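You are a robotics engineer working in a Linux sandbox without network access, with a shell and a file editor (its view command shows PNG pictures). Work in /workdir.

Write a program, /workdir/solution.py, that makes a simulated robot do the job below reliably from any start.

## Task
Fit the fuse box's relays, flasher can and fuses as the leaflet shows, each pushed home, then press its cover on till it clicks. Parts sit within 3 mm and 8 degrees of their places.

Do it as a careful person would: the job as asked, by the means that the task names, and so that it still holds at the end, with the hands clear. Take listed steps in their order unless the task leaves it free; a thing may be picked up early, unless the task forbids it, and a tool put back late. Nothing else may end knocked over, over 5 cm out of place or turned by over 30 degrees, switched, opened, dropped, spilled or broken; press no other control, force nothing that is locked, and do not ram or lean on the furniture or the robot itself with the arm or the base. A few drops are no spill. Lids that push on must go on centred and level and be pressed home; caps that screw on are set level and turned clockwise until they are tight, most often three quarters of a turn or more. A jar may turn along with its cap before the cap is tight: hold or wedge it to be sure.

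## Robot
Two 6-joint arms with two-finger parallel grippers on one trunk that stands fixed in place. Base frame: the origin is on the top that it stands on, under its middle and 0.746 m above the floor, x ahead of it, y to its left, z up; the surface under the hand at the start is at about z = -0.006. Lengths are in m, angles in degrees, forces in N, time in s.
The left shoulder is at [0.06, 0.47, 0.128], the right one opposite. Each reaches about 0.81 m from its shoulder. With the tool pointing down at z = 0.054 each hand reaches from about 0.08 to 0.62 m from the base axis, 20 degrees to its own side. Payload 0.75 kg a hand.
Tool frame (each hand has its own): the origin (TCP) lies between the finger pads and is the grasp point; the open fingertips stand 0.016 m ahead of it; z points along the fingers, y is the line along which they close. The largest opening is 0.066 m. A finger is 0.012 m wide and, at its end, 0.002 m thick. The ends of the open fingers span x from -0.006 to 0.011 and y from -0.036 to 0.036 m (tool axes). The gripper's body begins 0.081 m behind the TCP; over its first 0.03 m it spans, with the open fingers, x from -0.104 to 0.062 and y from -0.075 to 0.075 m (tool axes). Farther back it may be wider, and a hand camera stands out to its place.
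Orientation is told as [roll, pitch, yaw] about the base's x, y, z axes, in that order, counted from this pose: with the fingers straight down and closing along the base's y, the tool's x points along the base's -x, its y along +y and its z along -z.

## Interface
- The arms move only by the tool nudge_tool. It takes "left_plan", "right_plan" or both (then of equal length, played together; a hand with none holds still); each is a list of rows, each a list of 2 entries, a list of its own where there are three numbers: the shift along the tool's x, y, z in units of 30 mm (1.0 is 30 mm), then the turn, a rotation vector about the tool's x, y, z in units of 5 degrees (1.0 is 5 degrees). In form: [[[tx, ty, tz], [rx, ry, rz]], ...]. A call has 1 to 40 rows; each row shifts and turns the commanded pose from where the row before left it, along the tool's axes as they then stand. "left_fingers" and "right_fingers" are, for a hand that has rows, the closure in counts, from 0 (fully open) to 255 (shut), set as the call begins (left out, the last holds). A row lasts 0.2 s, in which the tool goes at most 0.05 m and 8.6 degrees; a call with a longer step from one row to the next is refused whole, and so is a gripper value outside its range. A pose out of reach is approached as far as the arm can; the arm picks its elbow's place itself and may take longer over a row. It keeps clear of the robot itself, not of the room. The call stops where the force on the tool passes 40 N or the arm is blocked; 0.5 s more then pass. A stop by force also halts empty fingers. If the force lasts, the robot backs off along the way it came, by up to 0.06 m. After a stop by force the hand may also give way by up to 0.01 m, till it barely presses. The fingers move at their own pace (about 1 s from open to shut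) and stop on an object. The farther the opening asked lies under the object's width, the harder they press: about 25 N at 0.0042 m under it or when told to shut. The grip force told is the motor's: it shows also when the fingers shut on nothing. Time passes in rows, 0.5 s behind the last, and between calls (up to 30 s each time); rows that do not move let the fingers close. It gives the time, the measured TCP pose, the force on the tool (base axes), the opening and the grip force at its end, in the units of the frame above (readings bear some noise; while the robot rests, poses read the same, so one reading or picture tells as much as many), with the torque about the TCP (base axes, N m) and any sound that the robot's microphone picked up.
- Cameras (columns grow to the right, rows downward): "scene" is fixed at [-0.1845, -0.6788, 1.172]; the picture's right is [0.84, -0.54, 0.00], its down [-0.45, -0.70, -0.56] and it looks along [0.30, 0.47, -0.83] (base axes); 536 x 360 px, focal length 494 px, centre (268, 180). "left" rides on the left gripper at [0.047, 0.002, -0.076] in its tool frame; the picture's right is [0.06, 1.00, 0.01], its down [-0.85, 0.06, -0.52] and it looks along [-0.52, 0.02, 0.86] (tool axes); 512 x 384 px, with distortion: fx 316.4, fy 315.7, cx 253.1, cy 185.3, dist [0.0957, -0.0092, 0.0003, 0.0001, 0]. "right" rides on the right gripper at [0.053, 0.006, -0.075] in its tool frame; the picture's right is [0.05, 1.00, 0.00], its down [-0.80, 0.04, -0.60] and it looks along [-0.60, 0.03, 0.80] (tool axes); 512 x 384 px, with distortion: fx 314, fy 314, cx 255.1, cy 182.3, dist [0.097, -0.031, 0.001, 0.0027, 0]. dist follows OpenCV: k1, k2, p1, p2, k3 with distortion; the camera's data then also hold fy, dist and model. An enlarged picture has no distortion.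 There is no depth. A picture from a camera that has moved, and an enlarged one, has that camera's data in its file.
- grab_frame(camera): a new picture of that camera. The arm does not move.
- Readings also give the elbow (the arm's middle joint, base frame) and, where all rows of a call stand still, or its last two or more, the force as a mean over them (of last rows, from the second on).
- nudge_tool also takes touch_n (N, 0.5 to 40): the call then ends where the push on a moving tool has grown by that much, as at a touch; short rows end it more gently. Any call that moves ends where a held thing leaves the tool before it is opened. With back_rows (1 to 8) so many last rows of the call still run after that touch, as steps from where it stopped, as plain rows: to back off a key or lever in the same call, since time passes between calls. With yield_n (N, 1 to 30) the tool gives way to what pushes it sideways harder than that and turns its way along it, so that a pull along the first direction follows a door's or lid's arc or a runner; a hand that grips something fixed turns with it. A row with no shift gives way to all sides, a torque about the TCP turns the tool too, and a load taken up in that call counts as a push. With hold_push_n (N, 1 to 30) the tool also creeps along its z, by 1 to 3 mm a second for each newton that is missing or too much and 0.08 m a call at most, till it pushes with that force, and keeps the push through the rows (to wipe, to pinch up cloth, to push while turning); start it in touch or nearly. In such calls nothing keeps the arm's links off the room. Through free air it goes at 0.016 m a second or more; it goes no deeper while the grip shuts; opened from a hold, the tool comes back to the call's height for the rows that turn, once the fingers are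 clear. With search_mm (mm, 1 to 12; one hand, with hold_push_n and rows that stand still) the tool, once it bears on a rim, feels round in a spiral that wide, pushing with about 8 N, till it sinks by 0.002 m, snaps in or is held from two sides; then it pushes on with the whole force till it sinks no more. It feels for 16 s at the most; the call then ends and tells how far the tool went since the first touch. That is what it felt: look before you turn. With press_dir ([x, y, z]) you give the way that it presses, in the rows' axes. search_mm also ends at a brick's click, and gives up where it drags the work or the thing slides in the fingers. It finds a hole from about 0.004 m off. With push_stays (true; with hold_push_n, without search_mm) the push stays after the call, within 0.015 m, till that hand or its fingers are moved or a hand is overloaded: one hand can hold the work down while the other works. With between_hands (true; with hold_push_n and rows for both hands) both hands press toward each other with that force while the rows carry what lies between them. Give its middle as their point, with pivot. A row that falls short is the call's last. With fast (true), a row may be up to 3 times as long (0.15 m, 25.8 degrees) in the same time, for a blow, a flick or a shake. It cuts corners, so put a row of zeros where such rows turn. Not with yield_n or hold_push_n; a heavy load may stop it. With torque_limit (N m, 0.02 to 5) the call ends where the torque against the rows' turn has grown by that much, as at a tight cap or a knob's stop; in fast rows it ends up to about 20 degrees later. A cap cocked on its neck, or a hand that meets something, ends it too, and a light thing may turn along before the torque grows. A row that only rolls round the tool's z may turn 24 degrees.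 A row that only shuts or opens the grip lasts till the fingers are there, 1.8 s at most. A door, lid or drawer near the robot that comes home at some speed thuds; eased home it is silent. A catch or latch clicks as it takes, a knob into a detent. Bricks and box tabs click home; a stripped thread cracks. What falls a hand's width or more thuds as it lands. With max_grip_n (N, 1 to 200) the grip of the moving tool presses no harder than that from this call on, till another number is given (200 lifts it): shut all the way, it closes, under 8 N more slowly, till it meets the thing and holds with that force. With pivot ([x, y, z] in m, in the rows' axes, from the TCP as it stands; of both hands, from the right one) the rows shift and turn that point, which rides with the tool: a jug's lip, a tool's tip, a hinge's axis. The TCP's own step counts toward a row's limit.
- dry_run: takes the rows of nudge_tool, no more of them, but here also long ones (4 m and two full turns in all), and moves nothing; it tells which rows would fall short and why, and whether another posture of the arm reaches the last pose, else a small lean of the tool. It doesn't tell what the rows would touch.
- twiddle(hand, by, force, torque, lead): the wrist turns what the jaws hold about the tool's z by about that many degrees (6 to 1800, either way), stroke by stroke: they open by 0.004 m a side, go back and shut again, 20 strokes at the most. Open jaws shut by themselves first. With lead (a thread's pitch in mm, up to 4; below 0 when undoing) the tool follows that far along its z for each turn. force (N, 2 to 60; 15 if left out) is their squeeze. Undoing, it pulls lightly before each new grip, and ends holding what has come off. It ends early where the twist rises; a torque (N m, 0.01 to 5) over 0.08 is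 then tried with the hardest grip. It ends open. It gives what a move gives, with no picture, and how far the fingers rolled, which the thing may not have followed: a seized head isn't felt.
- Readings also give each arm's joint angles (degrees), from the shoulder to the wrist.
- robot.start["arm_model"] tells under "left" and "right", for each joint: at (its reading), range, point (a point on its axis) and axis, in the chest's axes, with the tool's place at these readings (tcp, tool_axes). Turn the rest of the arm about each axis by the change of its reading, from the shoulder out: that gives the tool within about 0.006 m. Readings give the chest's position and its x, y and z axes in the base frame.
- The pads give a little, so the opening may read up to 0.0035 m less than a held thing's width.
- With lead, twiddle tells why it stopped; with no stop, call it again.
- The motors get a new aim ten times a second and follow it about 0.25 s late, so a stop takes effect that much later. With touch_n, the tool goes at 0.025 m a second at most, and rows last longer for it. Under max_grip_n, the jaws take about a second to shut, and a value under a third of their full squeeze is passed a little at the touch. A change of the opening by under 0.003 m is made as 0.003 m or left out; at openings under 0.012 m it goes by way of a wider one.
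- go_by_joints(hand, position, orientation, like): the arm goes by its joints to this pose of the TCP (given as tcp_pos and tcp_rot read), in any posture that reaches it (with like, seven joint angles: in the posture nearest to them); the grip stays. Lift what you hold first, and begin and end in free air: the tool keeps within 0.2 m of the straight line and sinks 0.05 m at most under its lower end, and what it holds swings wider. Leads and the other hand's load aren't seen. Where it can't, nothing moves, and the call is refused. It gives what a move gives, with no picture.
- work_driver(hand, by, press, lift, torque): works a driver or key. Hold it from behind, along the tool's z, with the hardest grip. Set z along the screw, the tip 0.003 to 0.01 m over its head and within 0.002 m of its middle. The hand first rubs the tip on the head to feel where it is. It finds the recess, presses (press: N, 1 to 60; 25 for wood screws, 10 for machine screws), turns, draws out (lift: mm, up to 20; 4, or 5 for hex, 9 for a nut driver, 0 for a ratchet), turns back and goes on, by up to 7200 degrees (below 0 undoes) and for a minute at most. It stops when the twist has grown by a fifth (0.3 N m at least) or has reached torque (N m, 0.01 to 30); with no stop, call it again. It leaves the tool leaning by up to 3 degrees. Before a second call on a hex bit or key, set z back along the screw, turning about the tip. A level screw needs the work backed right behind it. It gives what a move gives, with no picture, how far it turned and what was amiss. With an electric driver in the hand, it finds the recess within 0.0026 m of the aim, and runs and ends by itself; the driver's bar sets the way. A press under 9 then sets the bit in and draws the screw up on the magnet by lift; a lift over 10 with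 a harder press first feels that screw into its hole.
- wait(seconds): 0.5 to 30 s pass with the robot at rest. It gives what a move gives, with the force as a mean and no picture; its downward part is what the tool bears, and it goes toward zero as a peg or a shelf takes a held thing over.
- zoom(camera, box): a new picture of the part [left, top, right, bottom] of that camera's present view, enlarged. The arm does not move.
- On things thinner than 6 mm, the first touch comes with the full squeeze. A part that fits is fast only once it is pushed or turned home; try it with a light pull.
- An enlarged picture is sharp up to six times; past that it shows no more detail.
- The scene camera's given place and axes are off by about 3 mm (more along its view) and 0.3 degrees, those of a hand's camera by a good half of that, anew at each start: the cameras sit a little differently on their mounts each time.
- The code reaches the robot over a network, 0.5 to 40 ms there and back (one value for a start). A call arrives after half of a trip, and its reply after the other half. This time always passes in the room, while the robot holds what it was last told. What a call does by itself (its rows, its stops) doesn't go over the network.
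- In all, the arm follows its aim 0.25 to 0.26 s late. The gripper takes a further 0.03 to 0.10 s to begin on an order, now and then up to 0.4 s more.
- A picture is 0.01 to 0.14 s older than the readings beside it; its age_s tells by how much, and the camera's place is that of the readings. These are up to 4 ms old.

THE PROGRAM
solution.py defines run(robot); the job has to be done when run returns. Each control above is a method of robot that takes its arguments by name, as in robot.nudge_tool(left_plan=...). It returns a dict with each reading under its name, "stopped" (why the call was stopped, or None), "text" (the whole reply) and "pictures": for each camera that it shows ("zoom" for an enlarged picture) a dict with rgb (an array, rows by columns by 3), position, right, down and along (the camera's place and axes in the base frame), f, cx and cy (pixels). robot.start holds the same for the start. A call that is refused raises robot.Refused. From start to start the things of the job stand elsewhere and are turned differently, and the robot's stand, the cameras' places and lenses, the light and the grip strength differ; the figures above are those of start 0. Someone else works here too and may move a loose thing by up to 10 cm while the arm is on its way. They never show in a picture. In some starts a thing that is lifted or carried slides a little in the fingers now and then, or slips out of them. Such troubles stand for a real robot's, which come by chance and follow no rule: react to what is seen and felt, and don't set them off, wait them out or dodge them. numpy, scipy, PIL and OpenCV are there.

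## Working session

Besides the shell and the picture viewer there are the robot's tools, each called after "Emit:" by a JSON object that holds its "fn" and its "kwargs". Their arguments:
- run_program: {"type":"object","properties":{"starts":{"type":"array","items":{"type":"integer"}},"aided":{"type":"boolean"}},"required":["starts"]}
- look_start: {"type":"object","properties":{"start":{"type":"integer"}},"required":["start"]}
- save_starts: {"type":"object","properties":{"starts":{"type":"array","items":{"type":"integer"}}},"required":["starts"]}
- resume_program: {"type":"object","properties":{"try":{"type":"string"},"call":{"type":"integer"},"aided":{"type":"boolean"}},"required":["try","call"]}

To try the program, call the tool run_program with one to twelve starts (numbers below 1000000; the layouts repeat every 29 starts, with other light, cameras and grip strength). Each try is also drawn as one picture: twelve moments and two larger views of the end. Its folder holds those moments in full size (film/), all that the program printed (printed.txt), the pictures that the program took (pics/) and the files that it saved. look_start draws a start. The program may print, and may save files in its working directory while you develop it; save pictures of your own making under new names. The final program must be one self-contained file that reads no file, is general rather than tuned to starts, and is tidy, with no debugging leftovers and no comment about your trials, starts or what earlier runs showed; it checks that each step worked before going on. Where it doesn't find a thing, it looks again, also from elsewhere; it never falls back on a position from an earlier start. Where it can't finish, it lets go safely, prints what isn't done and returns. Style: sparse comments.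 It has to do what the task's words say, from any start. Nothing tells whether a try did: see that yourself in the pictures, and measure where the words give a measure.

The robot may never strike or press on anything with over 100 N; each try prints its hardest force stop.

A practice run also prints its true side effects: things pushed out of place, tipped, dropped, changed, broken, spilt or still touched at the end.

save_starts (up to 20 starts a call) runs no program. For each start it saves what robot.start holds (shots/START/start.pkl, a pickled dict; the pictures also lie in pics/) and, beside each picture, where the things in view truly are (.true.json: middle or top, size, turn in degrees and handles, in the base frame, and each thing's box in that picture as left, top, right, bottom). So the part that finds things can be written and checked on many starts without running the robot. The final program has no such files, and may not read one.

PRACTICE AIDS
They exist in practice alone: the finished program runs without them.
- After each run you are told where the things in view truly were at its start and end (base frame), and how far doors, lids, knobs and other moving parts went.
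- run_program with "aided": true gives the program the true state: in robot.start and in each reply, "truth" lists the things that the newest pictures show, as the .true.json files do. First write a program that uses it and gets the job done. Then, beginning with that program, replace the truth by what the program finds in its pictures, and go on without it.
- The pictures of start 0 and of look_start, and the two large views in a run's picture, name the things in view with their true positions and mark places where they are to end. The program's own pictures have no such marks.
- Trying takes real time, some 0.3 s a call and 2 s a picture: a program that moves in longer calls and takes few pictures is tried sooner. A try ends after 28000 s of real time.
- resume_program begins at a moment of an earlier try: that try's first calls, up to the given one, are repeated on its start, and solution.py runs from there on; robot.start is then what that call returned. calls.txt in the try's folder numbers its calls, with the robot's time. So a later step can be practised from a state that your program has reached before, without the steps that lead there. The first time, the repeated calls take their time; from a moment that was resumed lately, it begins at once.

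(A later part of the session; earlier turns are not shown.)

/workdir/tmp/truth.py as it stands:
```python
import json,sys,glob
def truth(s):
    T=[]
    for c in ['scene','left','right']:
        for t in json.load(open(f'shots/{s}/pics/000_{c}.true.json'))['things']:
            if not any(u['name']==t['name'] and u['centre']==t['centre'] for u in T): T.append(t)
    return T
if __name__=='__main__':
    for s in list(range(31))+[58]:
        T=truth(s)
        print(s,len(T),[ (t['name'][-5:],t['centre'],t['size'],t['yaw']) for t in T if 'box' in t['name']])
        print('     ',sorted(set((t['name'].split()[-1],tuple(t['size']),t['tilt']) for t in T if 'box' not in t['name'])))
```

View /workdir/tmp/m.png

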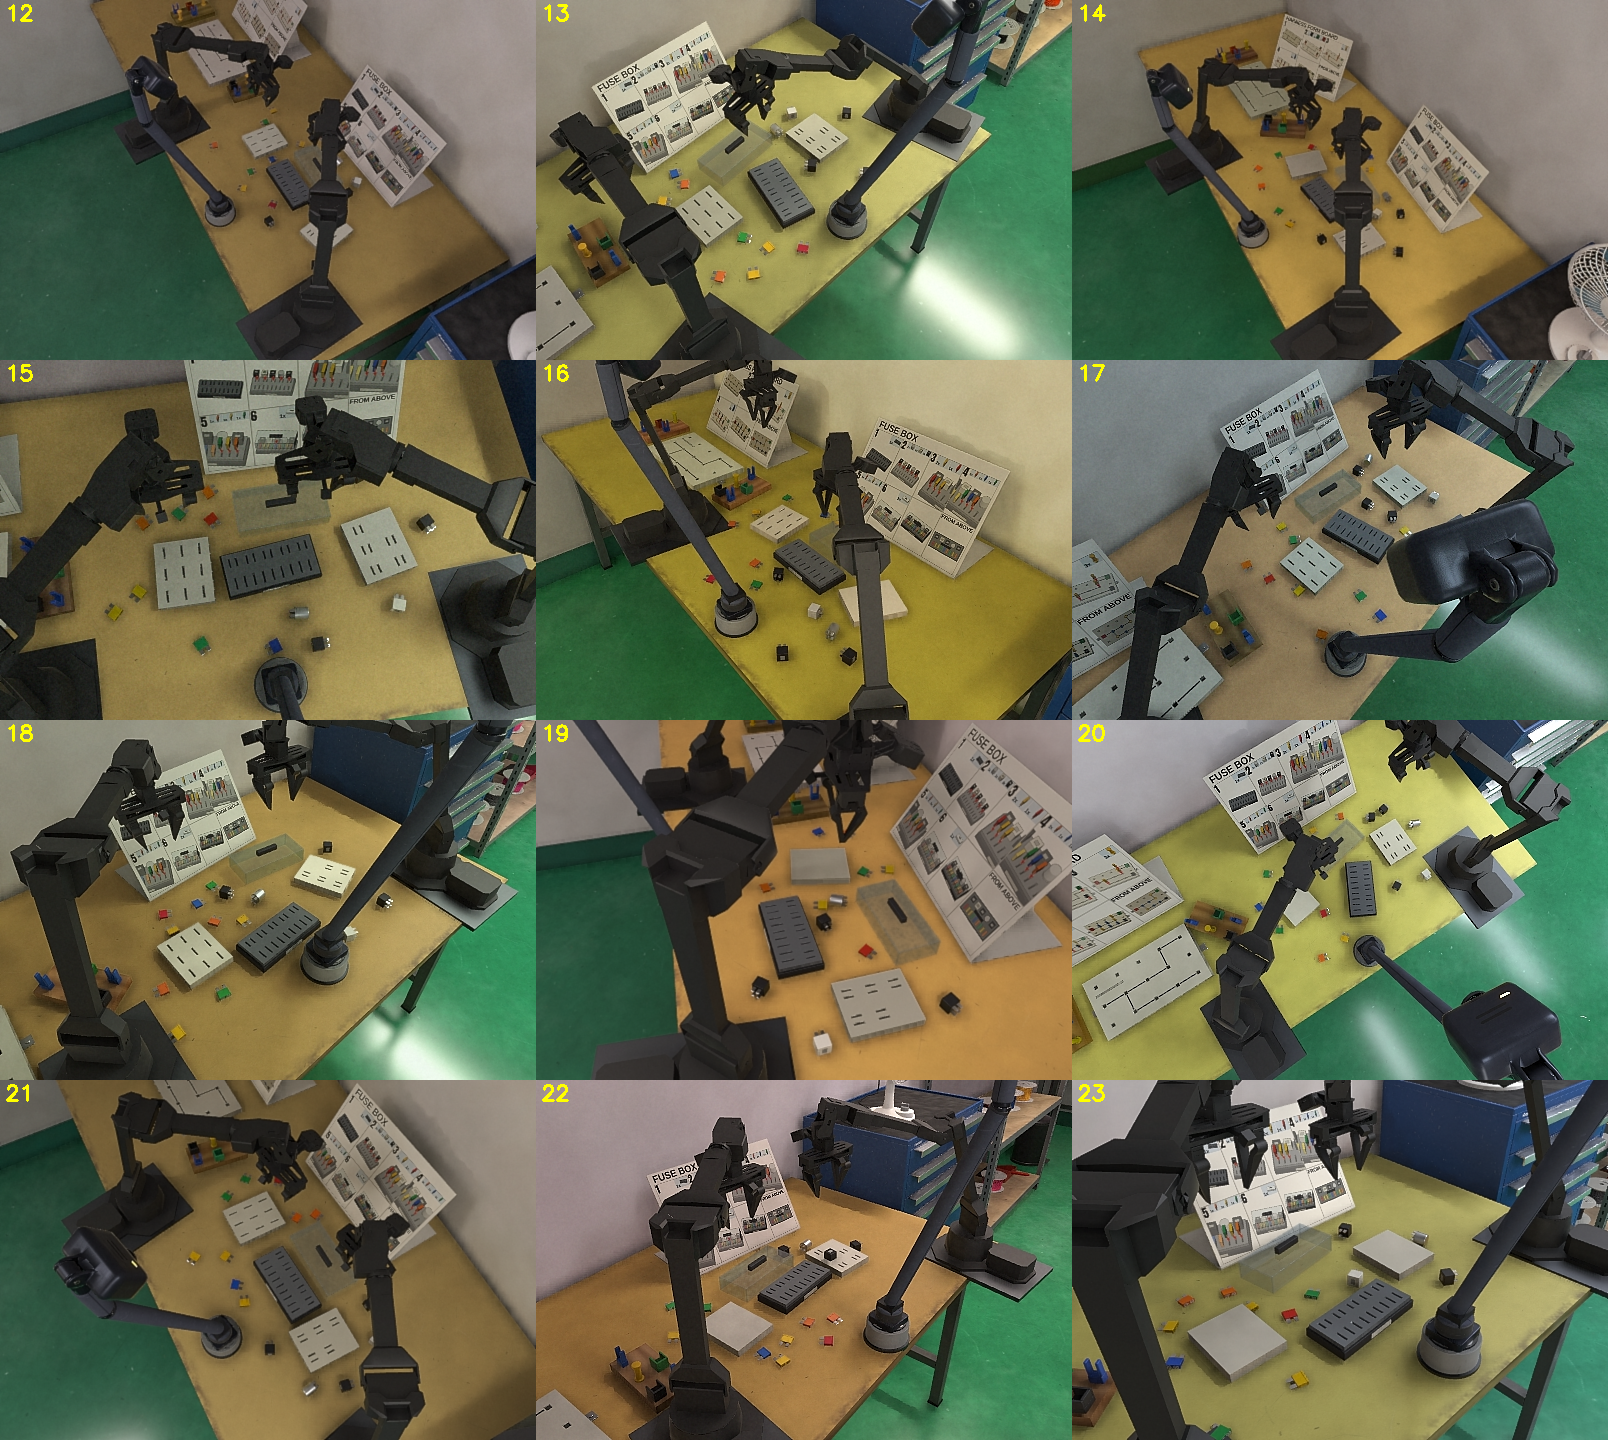

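```bash
cd /workdir; cat > solution.py <<'E'
import numpy as np
def run(robot):
    def show(r):
        print(r['text']); print('keys',[k for k in r.keys()], list(r['pictures'].keys()) if 'pictures' in r else None)
    show(robot.start)
    r=robot.nudge_tool(left_plan=[[[1.0,1.0,-0.5],[0,0,0]]]*6, right_plan=[[[1.0,-1.0,-0.5],[0,0,0]]]*6)
    show(r)
    r=robot.grab_frame(camera='scene'); show(r)
    p=r['pictures']['scene']
    def proj(X):
        d=np.array(X)-p['position']; z=d@p['along']
        return p['cx']+p['f']*d@p['right']/z, p['cy']+p['f']*d@p['down']/z
    r=robot.zoom(camera='scene',box=[20,10,260,200]); show(r)
    print({k:(v if k!='rgb' else v.shape) for k,v in r['pictures']['zoom'].items()})
    r=robot.zoom(camera='scene',box=[150,80,250,160])
    r=robot.zoom(camera='scene',box=[190,170,310,260])
    print(robot.start.get('truth'))
    print(r.get('truth'))
    print(dir(robot))
E
```

```text
(no output)
```

Emit:
{"fn": "run_program", "kwargs": {"starts": [9], "aided": true}}

```text
start 9: the program ran to its end; ended at 2 s after 5 calls; force stops 0; side effects: none; picture: runs/004_start9/film.png
truly, at the start (base frame, m): fuse box middle [0.25, -0.016, 0.01], turned -82.0 degrees; red fuse middle [0.055, 0.093, -0.001], turned 22.0 degrees; yellow fuse middle [0.386, 0.181, -0.001], turned 119.0 degrees; yellow fuse middle [0.451, -0.003, -0.001], turned -148.0 degrees; green fuse middle [0.16, -0.044, -0.001], turned -46.0 degrees; blue fuse middle [0.161, -0.147, -0.001], turned 119.0 degrees; orange fuse middle [0.144, 0.087, -0.001], turned -36.0 degrees; green fuse middle [0.442, 0.089, -0.001], turned -1.0 degrees; yellow fuse middle [0.385, 0.233, -0.001], turned 63.0 degrees; orange fuse middle [0.384, 0.295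, -0.001], turned 73.0 degrees; black relay middle [0.379, -0.27, 0.009], turned -47.0 degrees; white relay middle [0.284, -0.336, 0.009], turned 166.0 degrees; black relay middle [0.478, -0.091, 0.009], turned -123.0 degrees; flasher can middle [0.204, -0.294, 0.009], turned -34.0 degrees; black relay middle [0.138, -0.241, 0.009], turned -46.0 degrees; fuse box cover middle [0.363, 0.014, 0.025], turned -81.0 degrees
truly, at the end (base frame, m): fuse box middle [0.25, -0.016, 0.01], turned -82.0 degrees; red fuse middle [0.055, 0.093, -0.001], turned 22.0 degrees; yellow fuse middle [0.386, 0.181, -0.001], turned 119.0 degrees; yellow fuse middle [0.451, -0.003, -0.001], turned -148.0 degrees; green fuse middle [0.16, -0.044, -0.001], turned -46.0 degrees; blue fuse middle [0.161, -0.147, -0.001], turned 119.0 degrees; orange fuse middle [0.144, 0.087, -0.001], turned -36.0 degrees; green fuse middle [0.442, 0.089, -0.001], turned -1.0 degrees; yellow fuse middle [0.385, 0.233, -0.001], turned 63.0 degrees; orange fuse middle [0.384, 0.295, -0.001], turned 73.0 degrees; black relay middle [0.379, -0.27, 0.009], turned -47.0 degrees; white relay middle [0.284, -0.336, 0.009], turned 166.0 degrees; black relay middle [0.478, -0.091, 0.009], turned -123.0 degrees; flasher can middle [0.204, -0.294, 0.009], turned -34.0 degrees; black relay middle [0.138, -0.241, 0.009], turned -46.0 degrees; fuse box cover middle [0.363, 0.014, 0.025], turned -81.0 degrees
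, 0.181, -0.001], 'size': [0.008, 0.028, 0.032], 'yaw': 119.0, 'tilt': 87, 'foot_top_z': [-0.006, 0.004]}, {'name': 'yellow fuse', 'centre': [0.451, -0.003, -0.001], 'size': [0.008, 0.028, 0.032], 'yaw': -148.0, 'tilt': 87, 'foot_top_z': [-0.006, 0.004]}, {'name': 'green fuse', 'centre': [0.16, -0.044, -0.001], 'size': [0.008, 0.028, 0.032], 'yaw': -46.0, 'tilt': 87, 'foot_top_z': [-0.006, 0.004]}, {'name': 'blue fuse', 'centre': [0.161, -0.147, -0.001], 'size': [0.008, 0.028, 0.032], 'yaw': 119.0, 'tilt': 87, 'foot_top_z': [-0.006, 0.004]}, {'name': 'orange fuse', 'centre': [0.144, 0.087, -0.001], 'size': [0.008, 0.028, 0.032], 'yaw': -36.0, 'tilt': 87, 'foot_top_z': [-0.006, 0.004]}, {'name': 'green fuse', 'centre': [0.442, 0.089, -0.001], 'size': [0.008, 0.028, 0.032], 'yaw': -1.0, 'tilt': 87, 'foot_top_z': [-0.006, 0.004]}, {'name': 'yellow fuse', 'centre': [0.385, 0.233, -0.001], 'size': [0.008, 0.028, 0.032], 'yaw': 63.0, 'tilt': 87, 'foot_top_z': [-0.006, 0.004]}, {'name': 'orange fuse', 'centre': [0.384, 0.295, -0.001], 'size': [0.008, 0.028, 0.032], 'yaw': 73.0, 'tilt': 87, 'foot_top_z': [-0.006, 0.004]}, {'name': 'black relay', 'centre': [0.379, -0.27, 0.009], 'size': [0.026, 0.026, 0.034], 'yaw': -47.0, 'tilt': 90, 'foot_top_z': [-0.004, 0.022]}, {'name': 'white relay', 'centre': [0.284, -0.336, 0.009], 'size': [0.026, 0.026, 0.034], 'yaw': 166.0, 'tilt': 90, 'foot_top_z': [-0.004, 0.022]}, {'name': 'black relay', 'centre': [0.478, -0.091, 0.009], 'size': [0.026, 0.026, 0.034], 'yaw': -123.0, 'tilt': 90, 'foot_top_z': [-0.004, 0.022]}, {'name': 'flasher can', 'centre': [0.204, -0.294, 0.009], 'size': [0.028, 0.028, 0.039], 'yaw': -34.0, 'tilt': 92, 'foot_top_z': [-0.005, 0.024]}, {'name': 'black relay', 'centre': [0.138, -0.241, 0.009], 'size': [0.026, 0.026,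 0.034], 'yaw': -46.0, 'tilt': 90, 'foot_top_z': [-0.004, 0.022]}, {'name': 'fuse box cover', 'centre': [0.363, 0.014, 0.025], 'size': [0.201, 0.095, 0.058], 'yaw': -81.0, 'tilt': 0, 'foot_top_z': [-0.004, 0.054]}]
['Refused', '__class__', '__copy__', '__deepcopy__', '__delattr__', '__dict__', '__dir__', '__doc__', '__eq__', '__firstlineno__', '__format__', '__ge__', '__getattr__', '__getattribute__', '__getstate__', '__gt__', '__hash__', '__init__', '__init_subclass__', '__le__', '__lt__', '__module__', '__ne__', '__new__', '__reduce__', '__reduce_ex__', '__repr__', '__setattr__', '__sizeof__', '__static_attributes__', '__str__', '__subclasshook__', '__weakref__', '_answer', '_n', 'start']
```

```bash
cd /workdir; ls -R runs/004_start9; cut -c1-400 runs/004_start9/printed.txt | head -120; cat runs/004_start9/calls.txt
```

```text
runs/004_start9:
calls.txt
film
film.png
pics
printed.txt
solution.py

runs/004_start9/film:
00_0s.png
01_0s.png
02_0s.png
03_2s.png
04_2s.png
05_2s.png
06_2s.png
07_2s.png
08_2s.png
09_2s.png
10_2s.png
11_2s.png

runs/004_start9/pics:
000_left.json
000_left.png
000_right.json
000_right.png
000_scene.json
000_scene.png
002_scene.json
002_scene.png
003_zoom.json
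003_zoom.png
004_zoom.json
004_zoom.png
005_zoom.json
005_zoom.png
clock: 0.0
left_tcp_pos: [0.3735, 0.245, 0.2128]
left_tcp_rot: [0.6, 0.7, -0.2]
left_force: [0.6, 0.6, -0.4]
left_wrist_torque: [0.02, 0.02, 0.02]
left_finger_gap: 0.066
left_gripper_force: 0.0
left_joint angles: [35.7, 5.7, 0.0, 85.8, 0.0, 89.4, 35.4]
left_elbow: [0.1329, 0.4179, 0.4211]
right_tcp_pos: [0.328, -0.1294, 0.213]
right_tcp_rot: [-0.6, 0.3, 0.3]
right_force: [0.3, 0.3, -1.0]
right_wrist_torque: [0.01, 0.0, 0.01]
right_finger_gap: 0.066
right_gripper_force: 0.0
right_joint angles: [51.8, 15.2, 0.0, 72.8, -0.1, 92.8, 51.5]
right_elbow: [0.1439, -0.363, 0.4019]
chest position: [0.0, 0.0, 0.1278]
chest axes: [[1.0, 0.0, 0.0], [0.0, 1.0, 0.0], [0.0, 0.0, 1.0]]
keys ['stopped', 'text', 'clock', 'left_tcp_pos', 'left_tcp_rot', 'left_force', 'left_wrist_torque', 'left_finger_gap', 'left_gripper_force', 'left_joint angles', 'left_elbow', 'right_tcp_pos', 'right_tcp_rot', 'right_force', 'right_wrist_torque', 'right_finger_gap', 'right_gripper_force', 'right_joint angles', 'right_elbow', 'chest position', 'chest axes', 'truth', 'pictures', 'arm_model'] ['scen
clock: 1.7
left_tcp_pos: [0.1967, 0.4236, 0.3085]
left_tcp_rot: [0.0, 0.0, -0.2]
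left_force: [1.8, -0.3, 2.9]
left_wrist_torque: [-0.06, -0.12, -0.01]
left_finger_gap: 0.066
left_gripper_force: 0.0
left_joint angles: [18.8, -37.7, 0.0, 106.9, 0.0, 110.7, 18.5]
left_elbow: [-0.069, 0.514, 0.402]
right_tcp_pos: [0.1501, -0.3087, 0.306]
right_tcp_rot: [-0.1, -0.2, 0.2]
right_force: [1.1, 2.3, 2.1]
right_wrist_torque: [0.08, -0.12, 0.01]
right_finger_gap: 0.066
right_gripper_force: 0.0
right_joint angles: [61.1, -30.7, 0.0, 103.4, -0.2, 107.3, 60.7]
right_elbow: [0.0109, -0.5591, 0.416]
left joints allow a turn about the tool's z of: [190.0, -150.0]
right joints allow a turn about the tool's z of: [110.0, -230.0]
chest position: [0.0, 0.0, 0.1278]
chest axes: [[1.0, 0.0, 0.0], [0.0, 1.0, 0.0], [0.0, 0.0, 1.0]]
keys ['stopped', 'text', 'clock', 'left_tcp_pos', 'left_tcp_rot', 'left_force', 'left_wrist_torque', 'left_finger_gap', 'left_gripper_force', 'left_joint angles', 'left_elbow', 'right_tcp_pos', 'right_tcp_rot', 'right_force', 'right_wrist_torque', 'right_finger_gap', 'right_gripper_force', 'right_joint angles', 'right_elbow', "left joints allow a turn about the tool's z of", "right joints allow a 
taken
keys ['stopped', 'text', 'taken', 'truth', 'pictures'] ['scene']
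1.89 times; it has an f, cx and cy of its own
keys ['stopped', 'text', '1.89 times; it has an f, cx and cy of its own', 'truth', 'pictures'] ['zoom']
{'position': array([-0.1646,  0.3019,  0.8371]), 'right': array([-0.5555, -0.8315,  0.    ]), 'down': array([-0.6698,  0.4475, -0.5925]), 'along': array([ 0.4926, -0.3291, -0.8056]), 'f': 832.9, 'cx': 507.8, 'cy': 322.1, 'age_s': 0.079, 'rgb': (360, 536, 3)}
[{'name': 'fuse box', 'centre': [0.25, -0.016, 0.01], 'size': [0.202, 0.096, 0.028], 'yaw': -82.0, 'tilt': 0, 'foot_top_z': [-0.004, 0.024]}, {'name': 'red fuse', 'centre': [0.055, 0.093, -0.001], 'size': [0.008, 0.028, 0.032], 'yaw': 22.0, 'tilt': 87, 'foot_top_z': [-0.006, 0.004]}, {'name': 'yellow fuse', 'centre': [0.386, 0.181, -0.001], 'size': [0.008, 0.028, 0.032], 'yaw': 119.0, 'tilt': 87, 
[{'name': 'fuse box', 'centre': [0.25, -0.016, 0.01], 'size': [0.202, 0.096, 0.028], 'yaw': -82.0, 'tilt': 0, 'foot_top_z': [-0.004, 0.024]}, {'name': 'red fuse', 'centre': [0.055, 0.093, -0.001], 'size': [0.008, 0.028, 0.032], 'yaw': 22.0, 'tilt': 87, 'foot_top_z': [-0.006, 0.004]}, {'name': 'yellow fuse', 'centre': [0.386, 0.181, -0.001], 'size': [0.008, 0.028, 0.032], 'yaw': 119.0, 'tilt': 87, 
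['Refused', '__class__', '__copy__', '__deepcopy__', '__delattr__', '__dict__', '__dir__', '__doc__', '__eq__', '__firstlineno__', '__format__', '__ge__', '__getattr__', '__getattribute__', '__getstate__', '__gt__', '__hash__', '__init__', '__init_subclass__', '__le__', '__lt__', '__module__', '__ne__', '__new__', '__reduce__', '__reduce_ex__', '__repr__', '__setattr__', '__sizeof__', '__static_at
1 1.7 s nudge_tool
2 1.7 s grab_frame
3 1.8 s zoom
4 1.8 s zoom
5 1.8 s zoom
```

View /workdir/runs/004_start9/film.png

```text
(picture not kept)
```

```bash
cd /workdir; cat > tmp/cat.py <<'E'
import sys,cv2,numpy as np
# usage: cat.py out cols scale files...
out=sys.argv[1]; cols=int(sys.argv[2]); sc=float(sys.argv[3])
ims=[]
for f in sys.argv[4:]:
    im=cv2.imread(f); im=cv2.resize(im,None,fx=sc,fy=sc,interpolation=cv2.INTER_CUBIC if sc>1 else cv2.INTER_AREA)
    cv2.putText(im,f.split('/')[-1][:-4],(3,14),0,0.45,(0,255,255),1)
    ims.append(im)
H=max(i.shape[0] for i in ims); W=max(i.shape[1] for i in ims)
ims=[np.pad(i,((0,H-i.shape[0]),(0,W-i.shape[1]),(0,0))) for i in ims]
while len(ims)%cols: ims.append(ims[0]*0)
cv2.imwrite(out,np.vstack([np.hstack(ims[i:i+cols]) for i in range(0,len(ims),cols)]))
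E
python3 tmp/cat.py tmp/m.png 2 1.4 runs/004_start9/pics/00[345]_zoom.png
```

```text
(no output)
```

View /workdir/tmp/m.png

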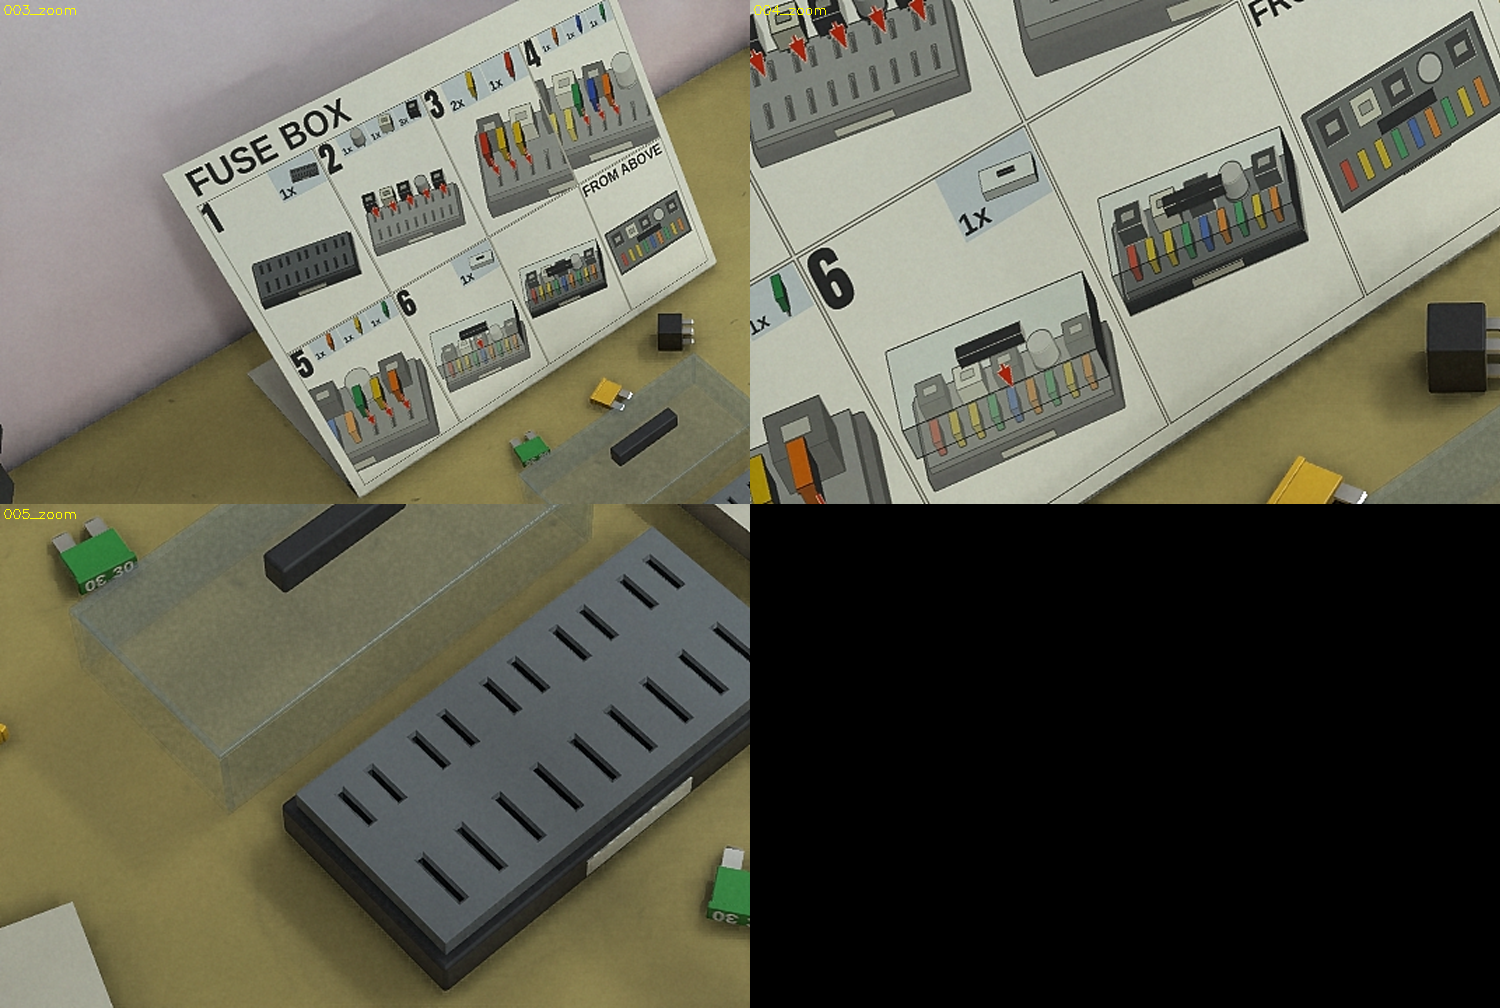

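```bash
cd /workdir; python3 - <<'E'
import sys,pickle,numpy as np; sys.path.insert(0,'tmp')
from truth import truth
from scipy.spatial.transform import Rotation as Ro
for s in (0,29,58,1,30):
    print(s,[(t['name'][:3]+t['name'].split()[-1][0],t['centre'][:2],t['yaw']) for t in truth(s)])
for s in range(0,31):
    d=pickle.load(open(f'shots/{s}/start.pkl','rb'))
    o=[]
    for h in ('left','right'):
        R=Ro.from_euler('xyz',d[h+'_tcp_rot'],degrees=True).as_matrix()@np.diag([-1,1,-1.])
        p=d['pictures'][h]
        o.append((np.round(R.T@(p['position']-d[h+'_tcp_pos']),3).tolist(),np.round(R.T@p['along'],2).tolist(),np.round(R.T@p['right'],2).tolist(),p['f']))
    print(s,''.join(t['name'][0] for t in truth(s)),o)
E
mkdir -p src; cat > src/lib0.py <<'E'
import numpy as np, pickle, cv2
from scipy.spatial.transform import Rotation as Ro
R0=np.diag([-1.,1,-1])
def rot(v): return Ro.from_rotvec(np.radians(v)).as_matrix()
def rv(R): return np.degrees(Ro.from_matrix(R).as_rotvec())
def rpy(a): return Ro.from_euler('xyz',a,degrees=True).as_matrix()@R0
class Arm:
    def __init__(s,robot,name):
        s.r=robot; s.n=name; s.read(robot.start); s.cp=s.p.copy(); s.cR=s.R.copy()
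    def read(s,r):
        s.last=r; s.p=np.array(r[s.n+'_tcp_pos']); s.R=rpy(r[s.n+'_tcp_rot']); s.q=np.array(r[s.n+'_joint angles']); s.f=np.array(r[s.n+'_force']); s.gap=r[s.n+'_finger_gap']
    def rows(s,poses):
        out=[]
        for p,R in poses:
            out.append([(s.cR.T@(p-s.cp)/0.03).tolist(),(rv(s.cR.T@R)/5).tolist()]); s.cp=np.array(p); s.cR=R
        return out
    def play(s,poses,fingers=None,**kw):
        if fingers is not None: kw[s.n+'_fingers']=fingers
        for i in range(0,len(poses),40):
            r=s.r.nudge_tool(**{s.n+'_plan':s.rows(poses[i:i+40])},**kw); s.read(r)
            if r['stopped']: print('STOP',r['stopped']); break
        return r
    def line(s,p,R=None,step=0.03,ang=7):
        R=s.cR if R is None else R; p=np.array(p,float)
        w=rv(s.cR.T@R); n=int(max(1,np.ceil(np.linalg.norm(p-s.cp)/step),np.ceil(np.linalg.norm(w)/ang)))
        return [(s.cp+(p-s.cp)*k/n,s.cR@rot(w*k/n)) for k in range(1,n+1)]
    def go(s,p,R=None,step=0.03,**kw): return s.play(s.line(p,R,step),**kw)
    def log(s,t=''):
        print(t,'cmd',np.round(s.cp*1000,1),'err',np.round((s.p-s.cp)*1000,1),'rot',np.round(rv(s.R@s.cR.T),1),'F',s.f,'q',s.q[[0,1,3,4,5,6]],'gap',s.gap)
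E
cat > src/e1.py <<'E'
def run(robot):
    L=Arm(robot,'left'); A=Arm(robot,'right')
    A.log('start')
    for i in range(3): A.go(A.cp); A.log('zero')
    L.go([0.2,0.35,0.25])
    A.go([0.25,-0.05,0.12],rpy([0,0,0])); A.log('go')
    for i in range(2): A.go(A.cp); A.log('zero')
    A.read(robot.wait(seconds=5)); A.log('wait')
    for ax in range(3):
        for sg in [1]*8+[-1]*12+[1]*4:
            d=np.zeros(3); d[ax]=sg*0.001
            A.go(A.cp+d); A.log('ax%d'%ax)
    print(A.last['text'])
    print(robot.dry_run(right_plan=[[[-20,0,0],[0,0,0]]])['text'])
    for f in (60,120,180,220,255,0):
        A.go(A.cp,fingers=f); print(f,A.gap,A.last['clock'],A.last['right_gripper_force'])
E
cat src/lib0.py src/e1.py > solution.py
```

```text
0 [('fusb', [0.269, -0.13], -94.0), ('redf', [0.408, 0.042], 113.0), ('yelf', [0.109, 0.145], 111.0), ('yelf', [0.316, 0.254], 178.0), ('gref', [0.17, 0.113], -174.0), ('bluf', [0.221, 0.186], -77.0), ('oraf', [0.291, 0.068], 87.0), ('gref', [0.494, 0.106], 166.0), ('yelf', [0.127, -0.173], -174.0), ('oraf', [0.132, 0.061], 162.0), ('blar', [0.043, -0.194], -157.0), ('whir', [0.417, -0.281], -8.0), ('blar', [0.035, -0.265], -142.0), ('flac', [0.138, -0.079], 124.0), ('blar', [0.356, -0.3], -153.0), ('fusc', [0.401, -0.122], 86.0)]
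29 [('fusb', [0.269, -0.13], -94.0), ('redf', [0.408, 0.042], 113.0), ('yelf', [0.109, 0.145], 111.0), ('yelf', [0.316, 0.254], 178.0), ('gref', [0.17, 0.113], -174.0), ('bluf', [0.221, 0.186], -77.0), ('oraf', [0.291, 0.068], 87.0), ('gref', [0.494, 0.106], 166.0), ('yelf', [0.127, -0.173], -174.0), ('oraf', [0.132, 0.061], 162.0), ('blar', [0.043, -0.194], -157.0), ('whir', [0.417, -0.281], -8.0), ('blar', [0.035, -0.265], -142.0), ('flac', [0.138, -0.079], 124.0), ('blar', [0.356, -0.3], -153.0), ('fusc', [0.401, -0.122], 86.0)]
58 [('fusb', [0.269, -0.13], -94.0), ('redf', [0.408, 0.042], 113.0), ('yelf', [0.109, 0.145], 111.0), ('yelf', [0.316, 0.254], 178.0), ('gref', [0.17, 0.113], -174.0), ('bluf', [0.221, 0.186], -77.0), ('oraf', [0.291, 0.068], 87.0), ('gref', [0.494, 0.106], 166.0), ('yelf', [0.127, -0.173], -174.0), ('oraf', [0.132, 0.061], 162.0), ('blar', [0.043, -0.194], -157.0), ('whir', [0.417, -0.281], -8.0), ('blar', [0.035, -0.265], -142.0), ('flac', [0.138, -0.079], 124.0), ('blar', [0.356, -0.3], -153.0), ('fusc', [0.401, -0.122], 86.0)]
1 [('fusb', [0.231, -0.01], -93.0), ('redf', [0.471, 0.079], -34.0), ('yelf', [0.124, 0.34], -57.0), ('yelf', [0.413, 0.104], -134.0), ('gref', [0.304, 0.294], 125.0), ('bluf', [0.311, 0.107], -114.0), ('oraf', [0.18, 0.198], -78.0), ('gref', [0.419, 0.336], -108.0), ('yelf', [0.126, 0.261], 104.0), ('oraf', [0.437, 0.213], -151.0), ('blar', [0.071, -0.298], 67.0), ('whir', [0.095, -0.15], 72.0), ('blar', [0.03, -0.16], -110.0), ('flac', [0.101, -0.077], -134.0), ('blar', [0.086, -0.002], 145.0), ('fusc', [0.395, -0.046], 76.0)]
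30 [('fusb', [0.231, -0.01], -93.0), ('redf', [0.471, 0.079], -34.0), ('yelf', [0.124, 0.34], -57.0), ('yelf', [0.413, 0.104], -134.0), ('gref', [0.304, 0.294], 125.0), ('bluf', [0.311, 0.107], -114.0), ('oraf', [0.18, 0.198], -78.0), ('gref', [0.419, 0.336], -108.0), ('oraf', [0.437, 0.213], -151.0), ('blar', [0.071, -0.298], 67.0), ('whir', [0.095, -0.15], 72.0), ('blar', [0.03, -0.16], -110.0), ('flac', [0.101, -0.077], -134.0), ('blar', [0.086, -0.002], 145.0), ('fusc', [0.395, -0.046], 76.0), ('fusb', [0.298, 0.203], -101.0)]
0 fryygbogyobwbfbf [([0.047, 0.002, -0.076], [-0.52, 0.02, 0.85], [0.06, 1.0, 0.01], 316.4), ([0.054, 0.007, -0.075], [-0.6, 0.03, 0.8], [0.05, 1.0, 0.0], 314.0)]
1 fryygbogyobwbfbf [([0.051, -0.007, -0.074], [-0.57, 0.05, 0.82], [0.07, 1.0, -0.01], 316.5), ([0.05, 0.005, -0.076], [-0.64, -0.07, 0.77], [-0.11, 0.99, -0.0], 319.4)]
2 fryygbogyobwbfbf [([0.044, -0.008, -0.071], [-0.58, 0.0, 0.81], [0.09, 0.99, 0.07], 300.8), ([0.052, 0.004, -0.074], [-0.6, -0.09, 0.79], [-0.01, 0.99, 0.1], 297.0)]
3 fryygbogyobwbfbf [([0.054, 0.001, -0.077], [-0.54, 0.07, 0.84], [0.07, 1.0, -0.04], 289.2), ([0.052, 0.007, -0.07], [-0.51, 0.0, 0.86], [-0.08, 1.0, -0.05], 298.6)]
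4 fryygbogyobwbfbf [([0.047, -0.002, -0.074], [-0.61, 0.06, 0.79], [-0.01, 1.0, -0.08], 323.4), ([0.05, 0.006, -0.074], [-0.59, -0.02, 0.81], [-0.09, 1.0, -0.04], 302.5)]
5 fryygbogyobbfbff [([0.048, 0.001, -0.073], [-0.63, 0.1, 0.77], [0.05, 1.0, -0.08], 281.1), ([0.052, -0.0, -0.073], [-0.57, 0.02, 0.82], [-0.1, 0.99, -0.09], 265.5)]
6 frygbogyobwbfbfr [([0.044, -0.002, -0.072], [-0.57, 0.0, 0.82], [0.02, 1.0, 0.01], 310.6), ([0.053, -0.001, -0.07], [-0.59, -0.09, 0.8], [-0.15, 0.99, -0.0], 302.6)]
7 frygbogyobwbfbfr [([0.048, 0.003, -0.072], [-0.6, 0.02, 0.8], [0.12, 0.99, 0.06], 305.2), ([0.048, 0.007, -0.074], [-0.64, -0.03, 0.77], [-0.03, 1.0, 0.01], 287.8)]
8 fryygbogyobwbfbf [([0.047, 0.001, -0.072], [-0.58, 0.01, 0.81], [0.11, 0.99, 0.06], 290.1), ([0.046, 0.004, -0.072], [-0.6, -0.06, 0.8], [-0.13, 0.99, -0.03], 298.0)]
9 fryygbogyobwbfbf [([0.049, -0.002, -0.072], [-0.63, 0.01, 0.78], [-0.0, 1.0, -0.01], 317.9), ([0.046, 0.005, -0.074], [-0.63, -0.02, 0.78], [-0.11, 0.99, -0.07], 318.9)]
10 fryygbogyobwbfbf [([0.043, -0.008, -0.073], [-0.56, 0.05, 0.82], [-0.01, 1.0, -0.07], 292.2), ([0.044, 0.004, -0.072], [-0.62, -0.1, 0.78], [-0.07, 0.99, 0.07], 268.4)]
11 fryygbogyobwbfbf [([0.043, -0.004, -0.071], [-0.6, 0.09, 0.79], [0.03, 1.0, -0.09], 324.7), ([0.049, 0.003, -0.071], [-0.61, -0.08, 0.79], [-0.01, 1.0, 0.09], 301.9)]
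12 fryygbogyobwbfff [([0.051, -0.004, -0.074], [-0.51, 0.02, 0.86], [0.03, 1.0, -0.01], 258.8), ([0.05, 0.005, -0.072], [-0.61, -0.05, 0.79], [-0.13, 0.99, -0.04], 307.4)]
13 fryygbogyobwbfbf [([0.044, -0.001, -0.07], [-0.54, -0.03, 0.84], [0.02, 1.0, 0.05], 284.1), ([0.043, 0.003, -0.07], [-0.52, -0.06, 0.85], [-0.04, 1.0, 0.05], 289.1)]
14 fryygbogyobwbfbf [([0.051, -0.004, -0.071], [-0.57, 0.02, 0.82], [-0.03, 1.0, -0.05], 329.2), ([0.055, 0.0, -0.075], [-0.52, -0.09, 0.85], [-0.03, 1.0, 0.09], 324.7)]
15 fryygbogyobwbfbf [([0.048, -0.003, -0.072], [-0.59, 0.02, 0.81], [0.03, 1.0, -0.0], 317.9), ([0.05, 0.008, -0.071], [-0.53, -0.1, 0.84], [-0.09, 0.99, 0.06], 316.0)]
16 fryygbogyobwbfbf [([0.052, -0.006, -0.076], [-0.62, 0.09, 0.78], [0.1, 0.99, -0.03], 280.8), ([0.049, -0.001, -0.076], [-0.62, -0.01, 0.78], [-0.1, 0.99, -0.06], 286.1)]
17 fryygbogyobwbfbf [([0.046, -0.002, -0.073], [-0.51, 0.09, 0.85], [0.13, 0.99, -0.03], 302.6), ([0.048, -0.001, -0.072], [-0.56, 0.01, 0.83], [-0.07, 1.0, -0.06], 285.2)]
18 fryygbogyobwbfbf [([0.046, -0.009, -0.075], [-0.64, 0.02, 0.77], [0.03, 1.0, 0.0], 293.9), ([0.048, 0.004, -0.074], [-0.6, -0.07, 0.79], [-0.03, 1.0, 0.06], 271.8)]
19 frybogyobwbfbffg [([0.049, -0.002, -0.072], [-0.54, -0.04, 0.84], [0.1, 0.99, 0.11], 286.7), ([0.054, 0.005, -0.076], [-0.59, -0.07, 0.81], [-0.1, 1.0, 0.02], 294.9)]
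20 fryygbogyobwbfbf [([0.045, -0.0, -0.072], [-0.52, 0.1, 0.85], [0.14, 0.99, -0.03], 283.0), ([0.051, -0.001, -0.074], [-0.53, -0.09, 0.85], [-0.03, 1.0, 0.09], 255.9)]
21 fryygbogyobwbfbf [([0.05, -0.002, -0.073], [-0.51, 0.03, 0.86], [0.04, 1.0, -0.01], 321.2), ([0.046, 0.009, -0.072], [-0.51, -0.09, 0.85], [-0.18, 0.98, -0.0], 310.1)]
22 fryygbogyobbfbff [([0.049, -0.001, -0.075], [-0.57, 0.03, 0.82], [0.13, 0.99, 0.05], 327.3), ([0.047, 0.004, -0.076], [-0.63, -0.04, 0.78], [-0.05, 1.0, 0.01], 268.2)]
23 fryygbogyobwbffr [([0.052, -0.003, -0.071], [-0.59, -0.01, 0.81], [0.03, 1.0, 0.03], 315.6), ([0.05, 0.004, -0.072], [-0.58, -0.1, 0.81], [-0.16, 0.99, 0.01], 315.0)]
24 fryygbogyobwbfbf [([0.043, -0.006, -0.07], [-0.56, 0.0, 0.83], [-0.04, 1.0, -0.03], 274.8), ([0.044, -0.001, -0.07], [-0.63, -0.1, 0.77], [-0.08, 0.99, 0.07], 258.3)]
25 fryygbogyobwbfbf [([0.054, -0.005, -0.075], [-0.55, 0.01, 0.84], [-0.02, 1.0, -0.02], 279.1), ([0.054, 0.003, -0.075], [-0.64, -0.1, 0.76], [-0.03, 0.99, 0.11], 274.5)]
26 fryygbogyowbfbff [([0.051, -0.003, -0.076], [-0.57, -0.03, 0.82], [-0.06, 1.0, -0.0], 303.1), ([0.053, -0.0, -0.073], [-0.59, -0.1, 0.8], [-0.12, 0.99, 0.04], 267.7)]
27 fryygbogyobwbfbf [([0.049, -0.004, -0.076], [-0.62, 0.08, 0.78], [0.11, 0.99, -0.02], 296.3), ([0.048, 0.004, -0.072], [-0.62, -0.09, 0.78], [-0.12, 0.99, 0.02], 296.7)]
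28 fryygogobwbfbffr [([0.049, -0.005, -0.07], [-0.57, 0.1, 0.81], [0.07, 0.99, -0.07], 289.6), ([0.05, -0.002, -0.071], [-0.63, 0.03, 0.77], [0.02, 1.0, -0.02], 268.9)]
29 fryygbogyobwbfbf [([0.044, 0.0, -0.073], [-0.51, 0.03, 0.86], [0.12, 0.99, 0.04], 295.1), ([0.05, 0.004, -0.073], [-0.54, -0.05, 0.84], [-0.11, 0.99, -0.01], 290.8)]
30 fryygbogobwbfbff [([0.05, 0.003, -0.073], [-0.55, -0.02, 0.84], [0.04, 1.0, 0.05], 320.4), ([0.055, 0.004, -0.076], [-0.59, -0.05, 0.81], [-0.13, 0.99, -0.04], 323.4)]
```

Emit:
{"fn": "run_program", "kwargs": {"starts": [9]}}

```text
start 9: the program ran to its end; ended at 70 s after 87 calls; force stops 0; side effects: none; picture: runs/005_start9/film.png
truly, at the start (base frame, m): fuse box middle [0.25, -0.016, 0.01], turned -82.0 degrees; red fuse middle [0.055, 0.093, -0.001], turned 22.0 degrees; yellow fuse middle [0.386, 0.181, -0.001], turned 119.0 degrees; yellow fuse middle [0.451, -0.003, -0.001], turned -148.0 degrees; green fuse middle [0.16, -0.044, -0.001], turned -46.0 degrees; blue fuse middle [0.161, -0.147, -0.001], turned 119.0 degrees; orange fuse middle [0.144, 0.087, -0.001], turned -36.0 degrees; green fuse middle [0.442, 0.089, -0.001], turned -1.0 degrees; yellow fuse middle [0.385, 0.233, -0.001], turned 63.0 degrees; orange fuse middle [0.384, 0.295, -0.001], turned 73.0 degrees; black relay middle [0.379, -0.27, 0.009], turned -47.0 degrees; white relay middle [0.284, -0.336, 0.009], turned 166.0 degrees; black relay middle [0.478, -0.091, 0.009], turned -123.0 degrees; flasher can middle [0.204, -0.294, 0.009], turned -34.0 degrees; black relay middle [0.138, -0.241, 0.009], turned -46.0 degrees; fuse box cover middle [0.363, 0.014, 0.025], turned -81.0 degrees
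truly, at the end (base frame, m): fuse box middle [0.25, -0.016, 0.01], turned -82.0 degrees; red fuse middle [0.055, 0.093, -0.001], turned 22.0 degrees; yellow fuse middle [0.386, 0.181, -0.001], turned 119.0 degrees; yellow fuse middle [0.451, -0.003, -0.001], turned -148.0 degrees; green fuse middle [0.16, -0.044, -0.001], turned -46.0 degrees; blue fuse middle [0.161, -0.147, -0.001], turned 119.0 degrees; orange fuse middle [0.144, 0.087, -0.001], turned -36.0 degrees; green fuse middle [0.442, 0.089, -0.001], turned -1.0 degrees; yellow fuse middle [0.385, 0.233, -0.001], turned 63.0 degrees; orange fuse middle [0.384, 0.295, -0.001], turned 73.0 degrees; black relay middle [0.379, -0.27, 0.009], turned -47.0 degrees; white relay middle [0.284, -0.336, 0.009], turned 166.0 degrees; black relay middle [0.478, -0.091, 0.009], turned -123.0 degrees; flasher can middle [0.204, -0.294, 0.009], turned -34.0 degrees; black relay middle [0.138, -0.241, 0.009], turned -46.0 degrees; fuse box cover middle [0.363, 0.014, 0.025], turned -81.0 degrees
ot [-0.6  0.  -0.1] F [1.6 4.2 1.5] q [65.7 22.5 79.6 -0.2 78.5 65.8] gap 0.066
ax2 cmd [250. -50. 122.] err [ 0.6  0.4 -2.4] rot [-0.5 -0.1 -0.1] F [2.5 3.8 0.7] q [65.7 22.5 79.7 -0.2 78.3 65.8] gap 0.066
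ax2 cmd [250. -50. 121.] err [ 0.4 -0.5 -3.4] rot [-0.6  0.  -0.1] F [2.6 4.1 1.1] q [65.7 22.5 80.1 -0.2 78.  65.8] gap 0.066
ax2 cmd [250. -50. 120.] err [ 0.6 -0.2 -2.4] rot [-0.5 -0.1 -0.1] F [1.4 4.5 1.7] q [65.7 22.5 80.1 -0.2 77.9 65.8] gap 0.066
ax2 cmd [250. -50. 119.] err [ 0.7  0.4 -1.5] rot [-0.4 -0.1 -0.1] F [1.9 2.8 1.6] q [65.7 22.5 80.1 -0.2 77.8 65.8] gap 0.066
ax2 cmd [250. -50. 118.] err [ 0.9  0.7 -0.5] rot [-0.3 -0.2 -0.1] F [1.4 3.6 1.2] q [65.7 22.5 80.1 -0.2 77.6 65.8] gap 0.066
ax2 cmd [250. -50. 117.] err [ 0.7  0.2 -0.9] rot [-0.3 -0.2 -0.1] F [2.9 3.5 1.1] q [65.7 22.5 80.3 -0.2 77.4 65.8] gap 0.066
ax2 cmd [250. -50. 116.] err [0.8 0.3 0. ] rot [-0.3 -0.2 -0.1] F [1.9 2.7 1. ] q [65.7 22.5 80.4 -0.2 77.4 65.8] gap 0.066
ax2 cmd [250. -50. 117.] err [ 0.8  0.3 -1. ] rot [-0.3 -0.2 -0.1] F [-0.5  1.5  1.4] q [65.7 22.5 80.4 -0.2 77.3 65.8] gap 0.066
ax2 cmd [250. -50. 118.] err [ 0.8  0.3 -2. ] rot [-0.3 -0.2 -0.1] F [0.8 3.6 0.1] q [65.7 22.5 80.4 -0.2 77.3 65.8] gap 0.066
ax2 cmd [250. -50. 119.] err [ 0.6  0.1 -3. ] rot [-0.3 -0.1 -0.1] F [ 0.  -0.8 -0.2] q [65.7 22.5 80.4 -0.2 77.4 65.8] gap 0.066
ax2 cmd [250. -50. 120.] err [ 0.5 -0.3 -4. ] rot [-0.5 -0.1 -0.1] F [-0.3  0.4 -1.6] q [65.7 22.5 80.4 -0.2 77.6 65.8] gap 0.066
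clock: 64.0
left_tcp_pos: [0.2027, 0.3489, 0.2507]
left_tcp_rot: [0.3, 0.2, -0.2]
left_force: [2.6, -1.8, 0.7]
left_wrist_torque: [-0.11, -0.12, -0.02]
left_finger_gap: 0.066
left_gripper_force: 0.1
left_joint angles: [40.3, -32.2, 0.0, 115.2, 0.0, 97.4, 40.0]
left_elbow: [-0.0231, 0.5409, 0.4139]
right_tcp_pos: [0.2505, -0.0503, 0.116]
right_tcp_rot: [-0.5, -0.1, -0.1]
right_force: [-0.3, 0.4, -1.6]
right_wrist_torque: [0.18, -0.04, -0.01]
right_finger_gap: 0.066
right_gripper_force: 0.1
right_joint angles: [65.7, 22.5, 0.0, 80.4, -0.2, 77.6, 65.8]
right_elbow: [0.1299, -0.315, 0.382]
right joints allow a turn about the tool's z of: [110.0, -240.0]
chest position: [0.0, 0.0, 0.1278]
chest axes: [[1.0, 0.0, 0.0], [0.0, 1.0, 0.0], [0.0, 0.0, 1.0]]
right hand would fall short: row 1 (row 1: the arm is stretched; short by 0.398 m and 0.0 degrees; no clear posture reaches the last pose from here)
60 0.05 64.9 0.0
120 0.035 65.8 0.1
180 0.019 66.7 0.1
220 0.0099 67.6 0.1
255 0.0 68.5 25.7
0 0.0656 70.0 0.0
```

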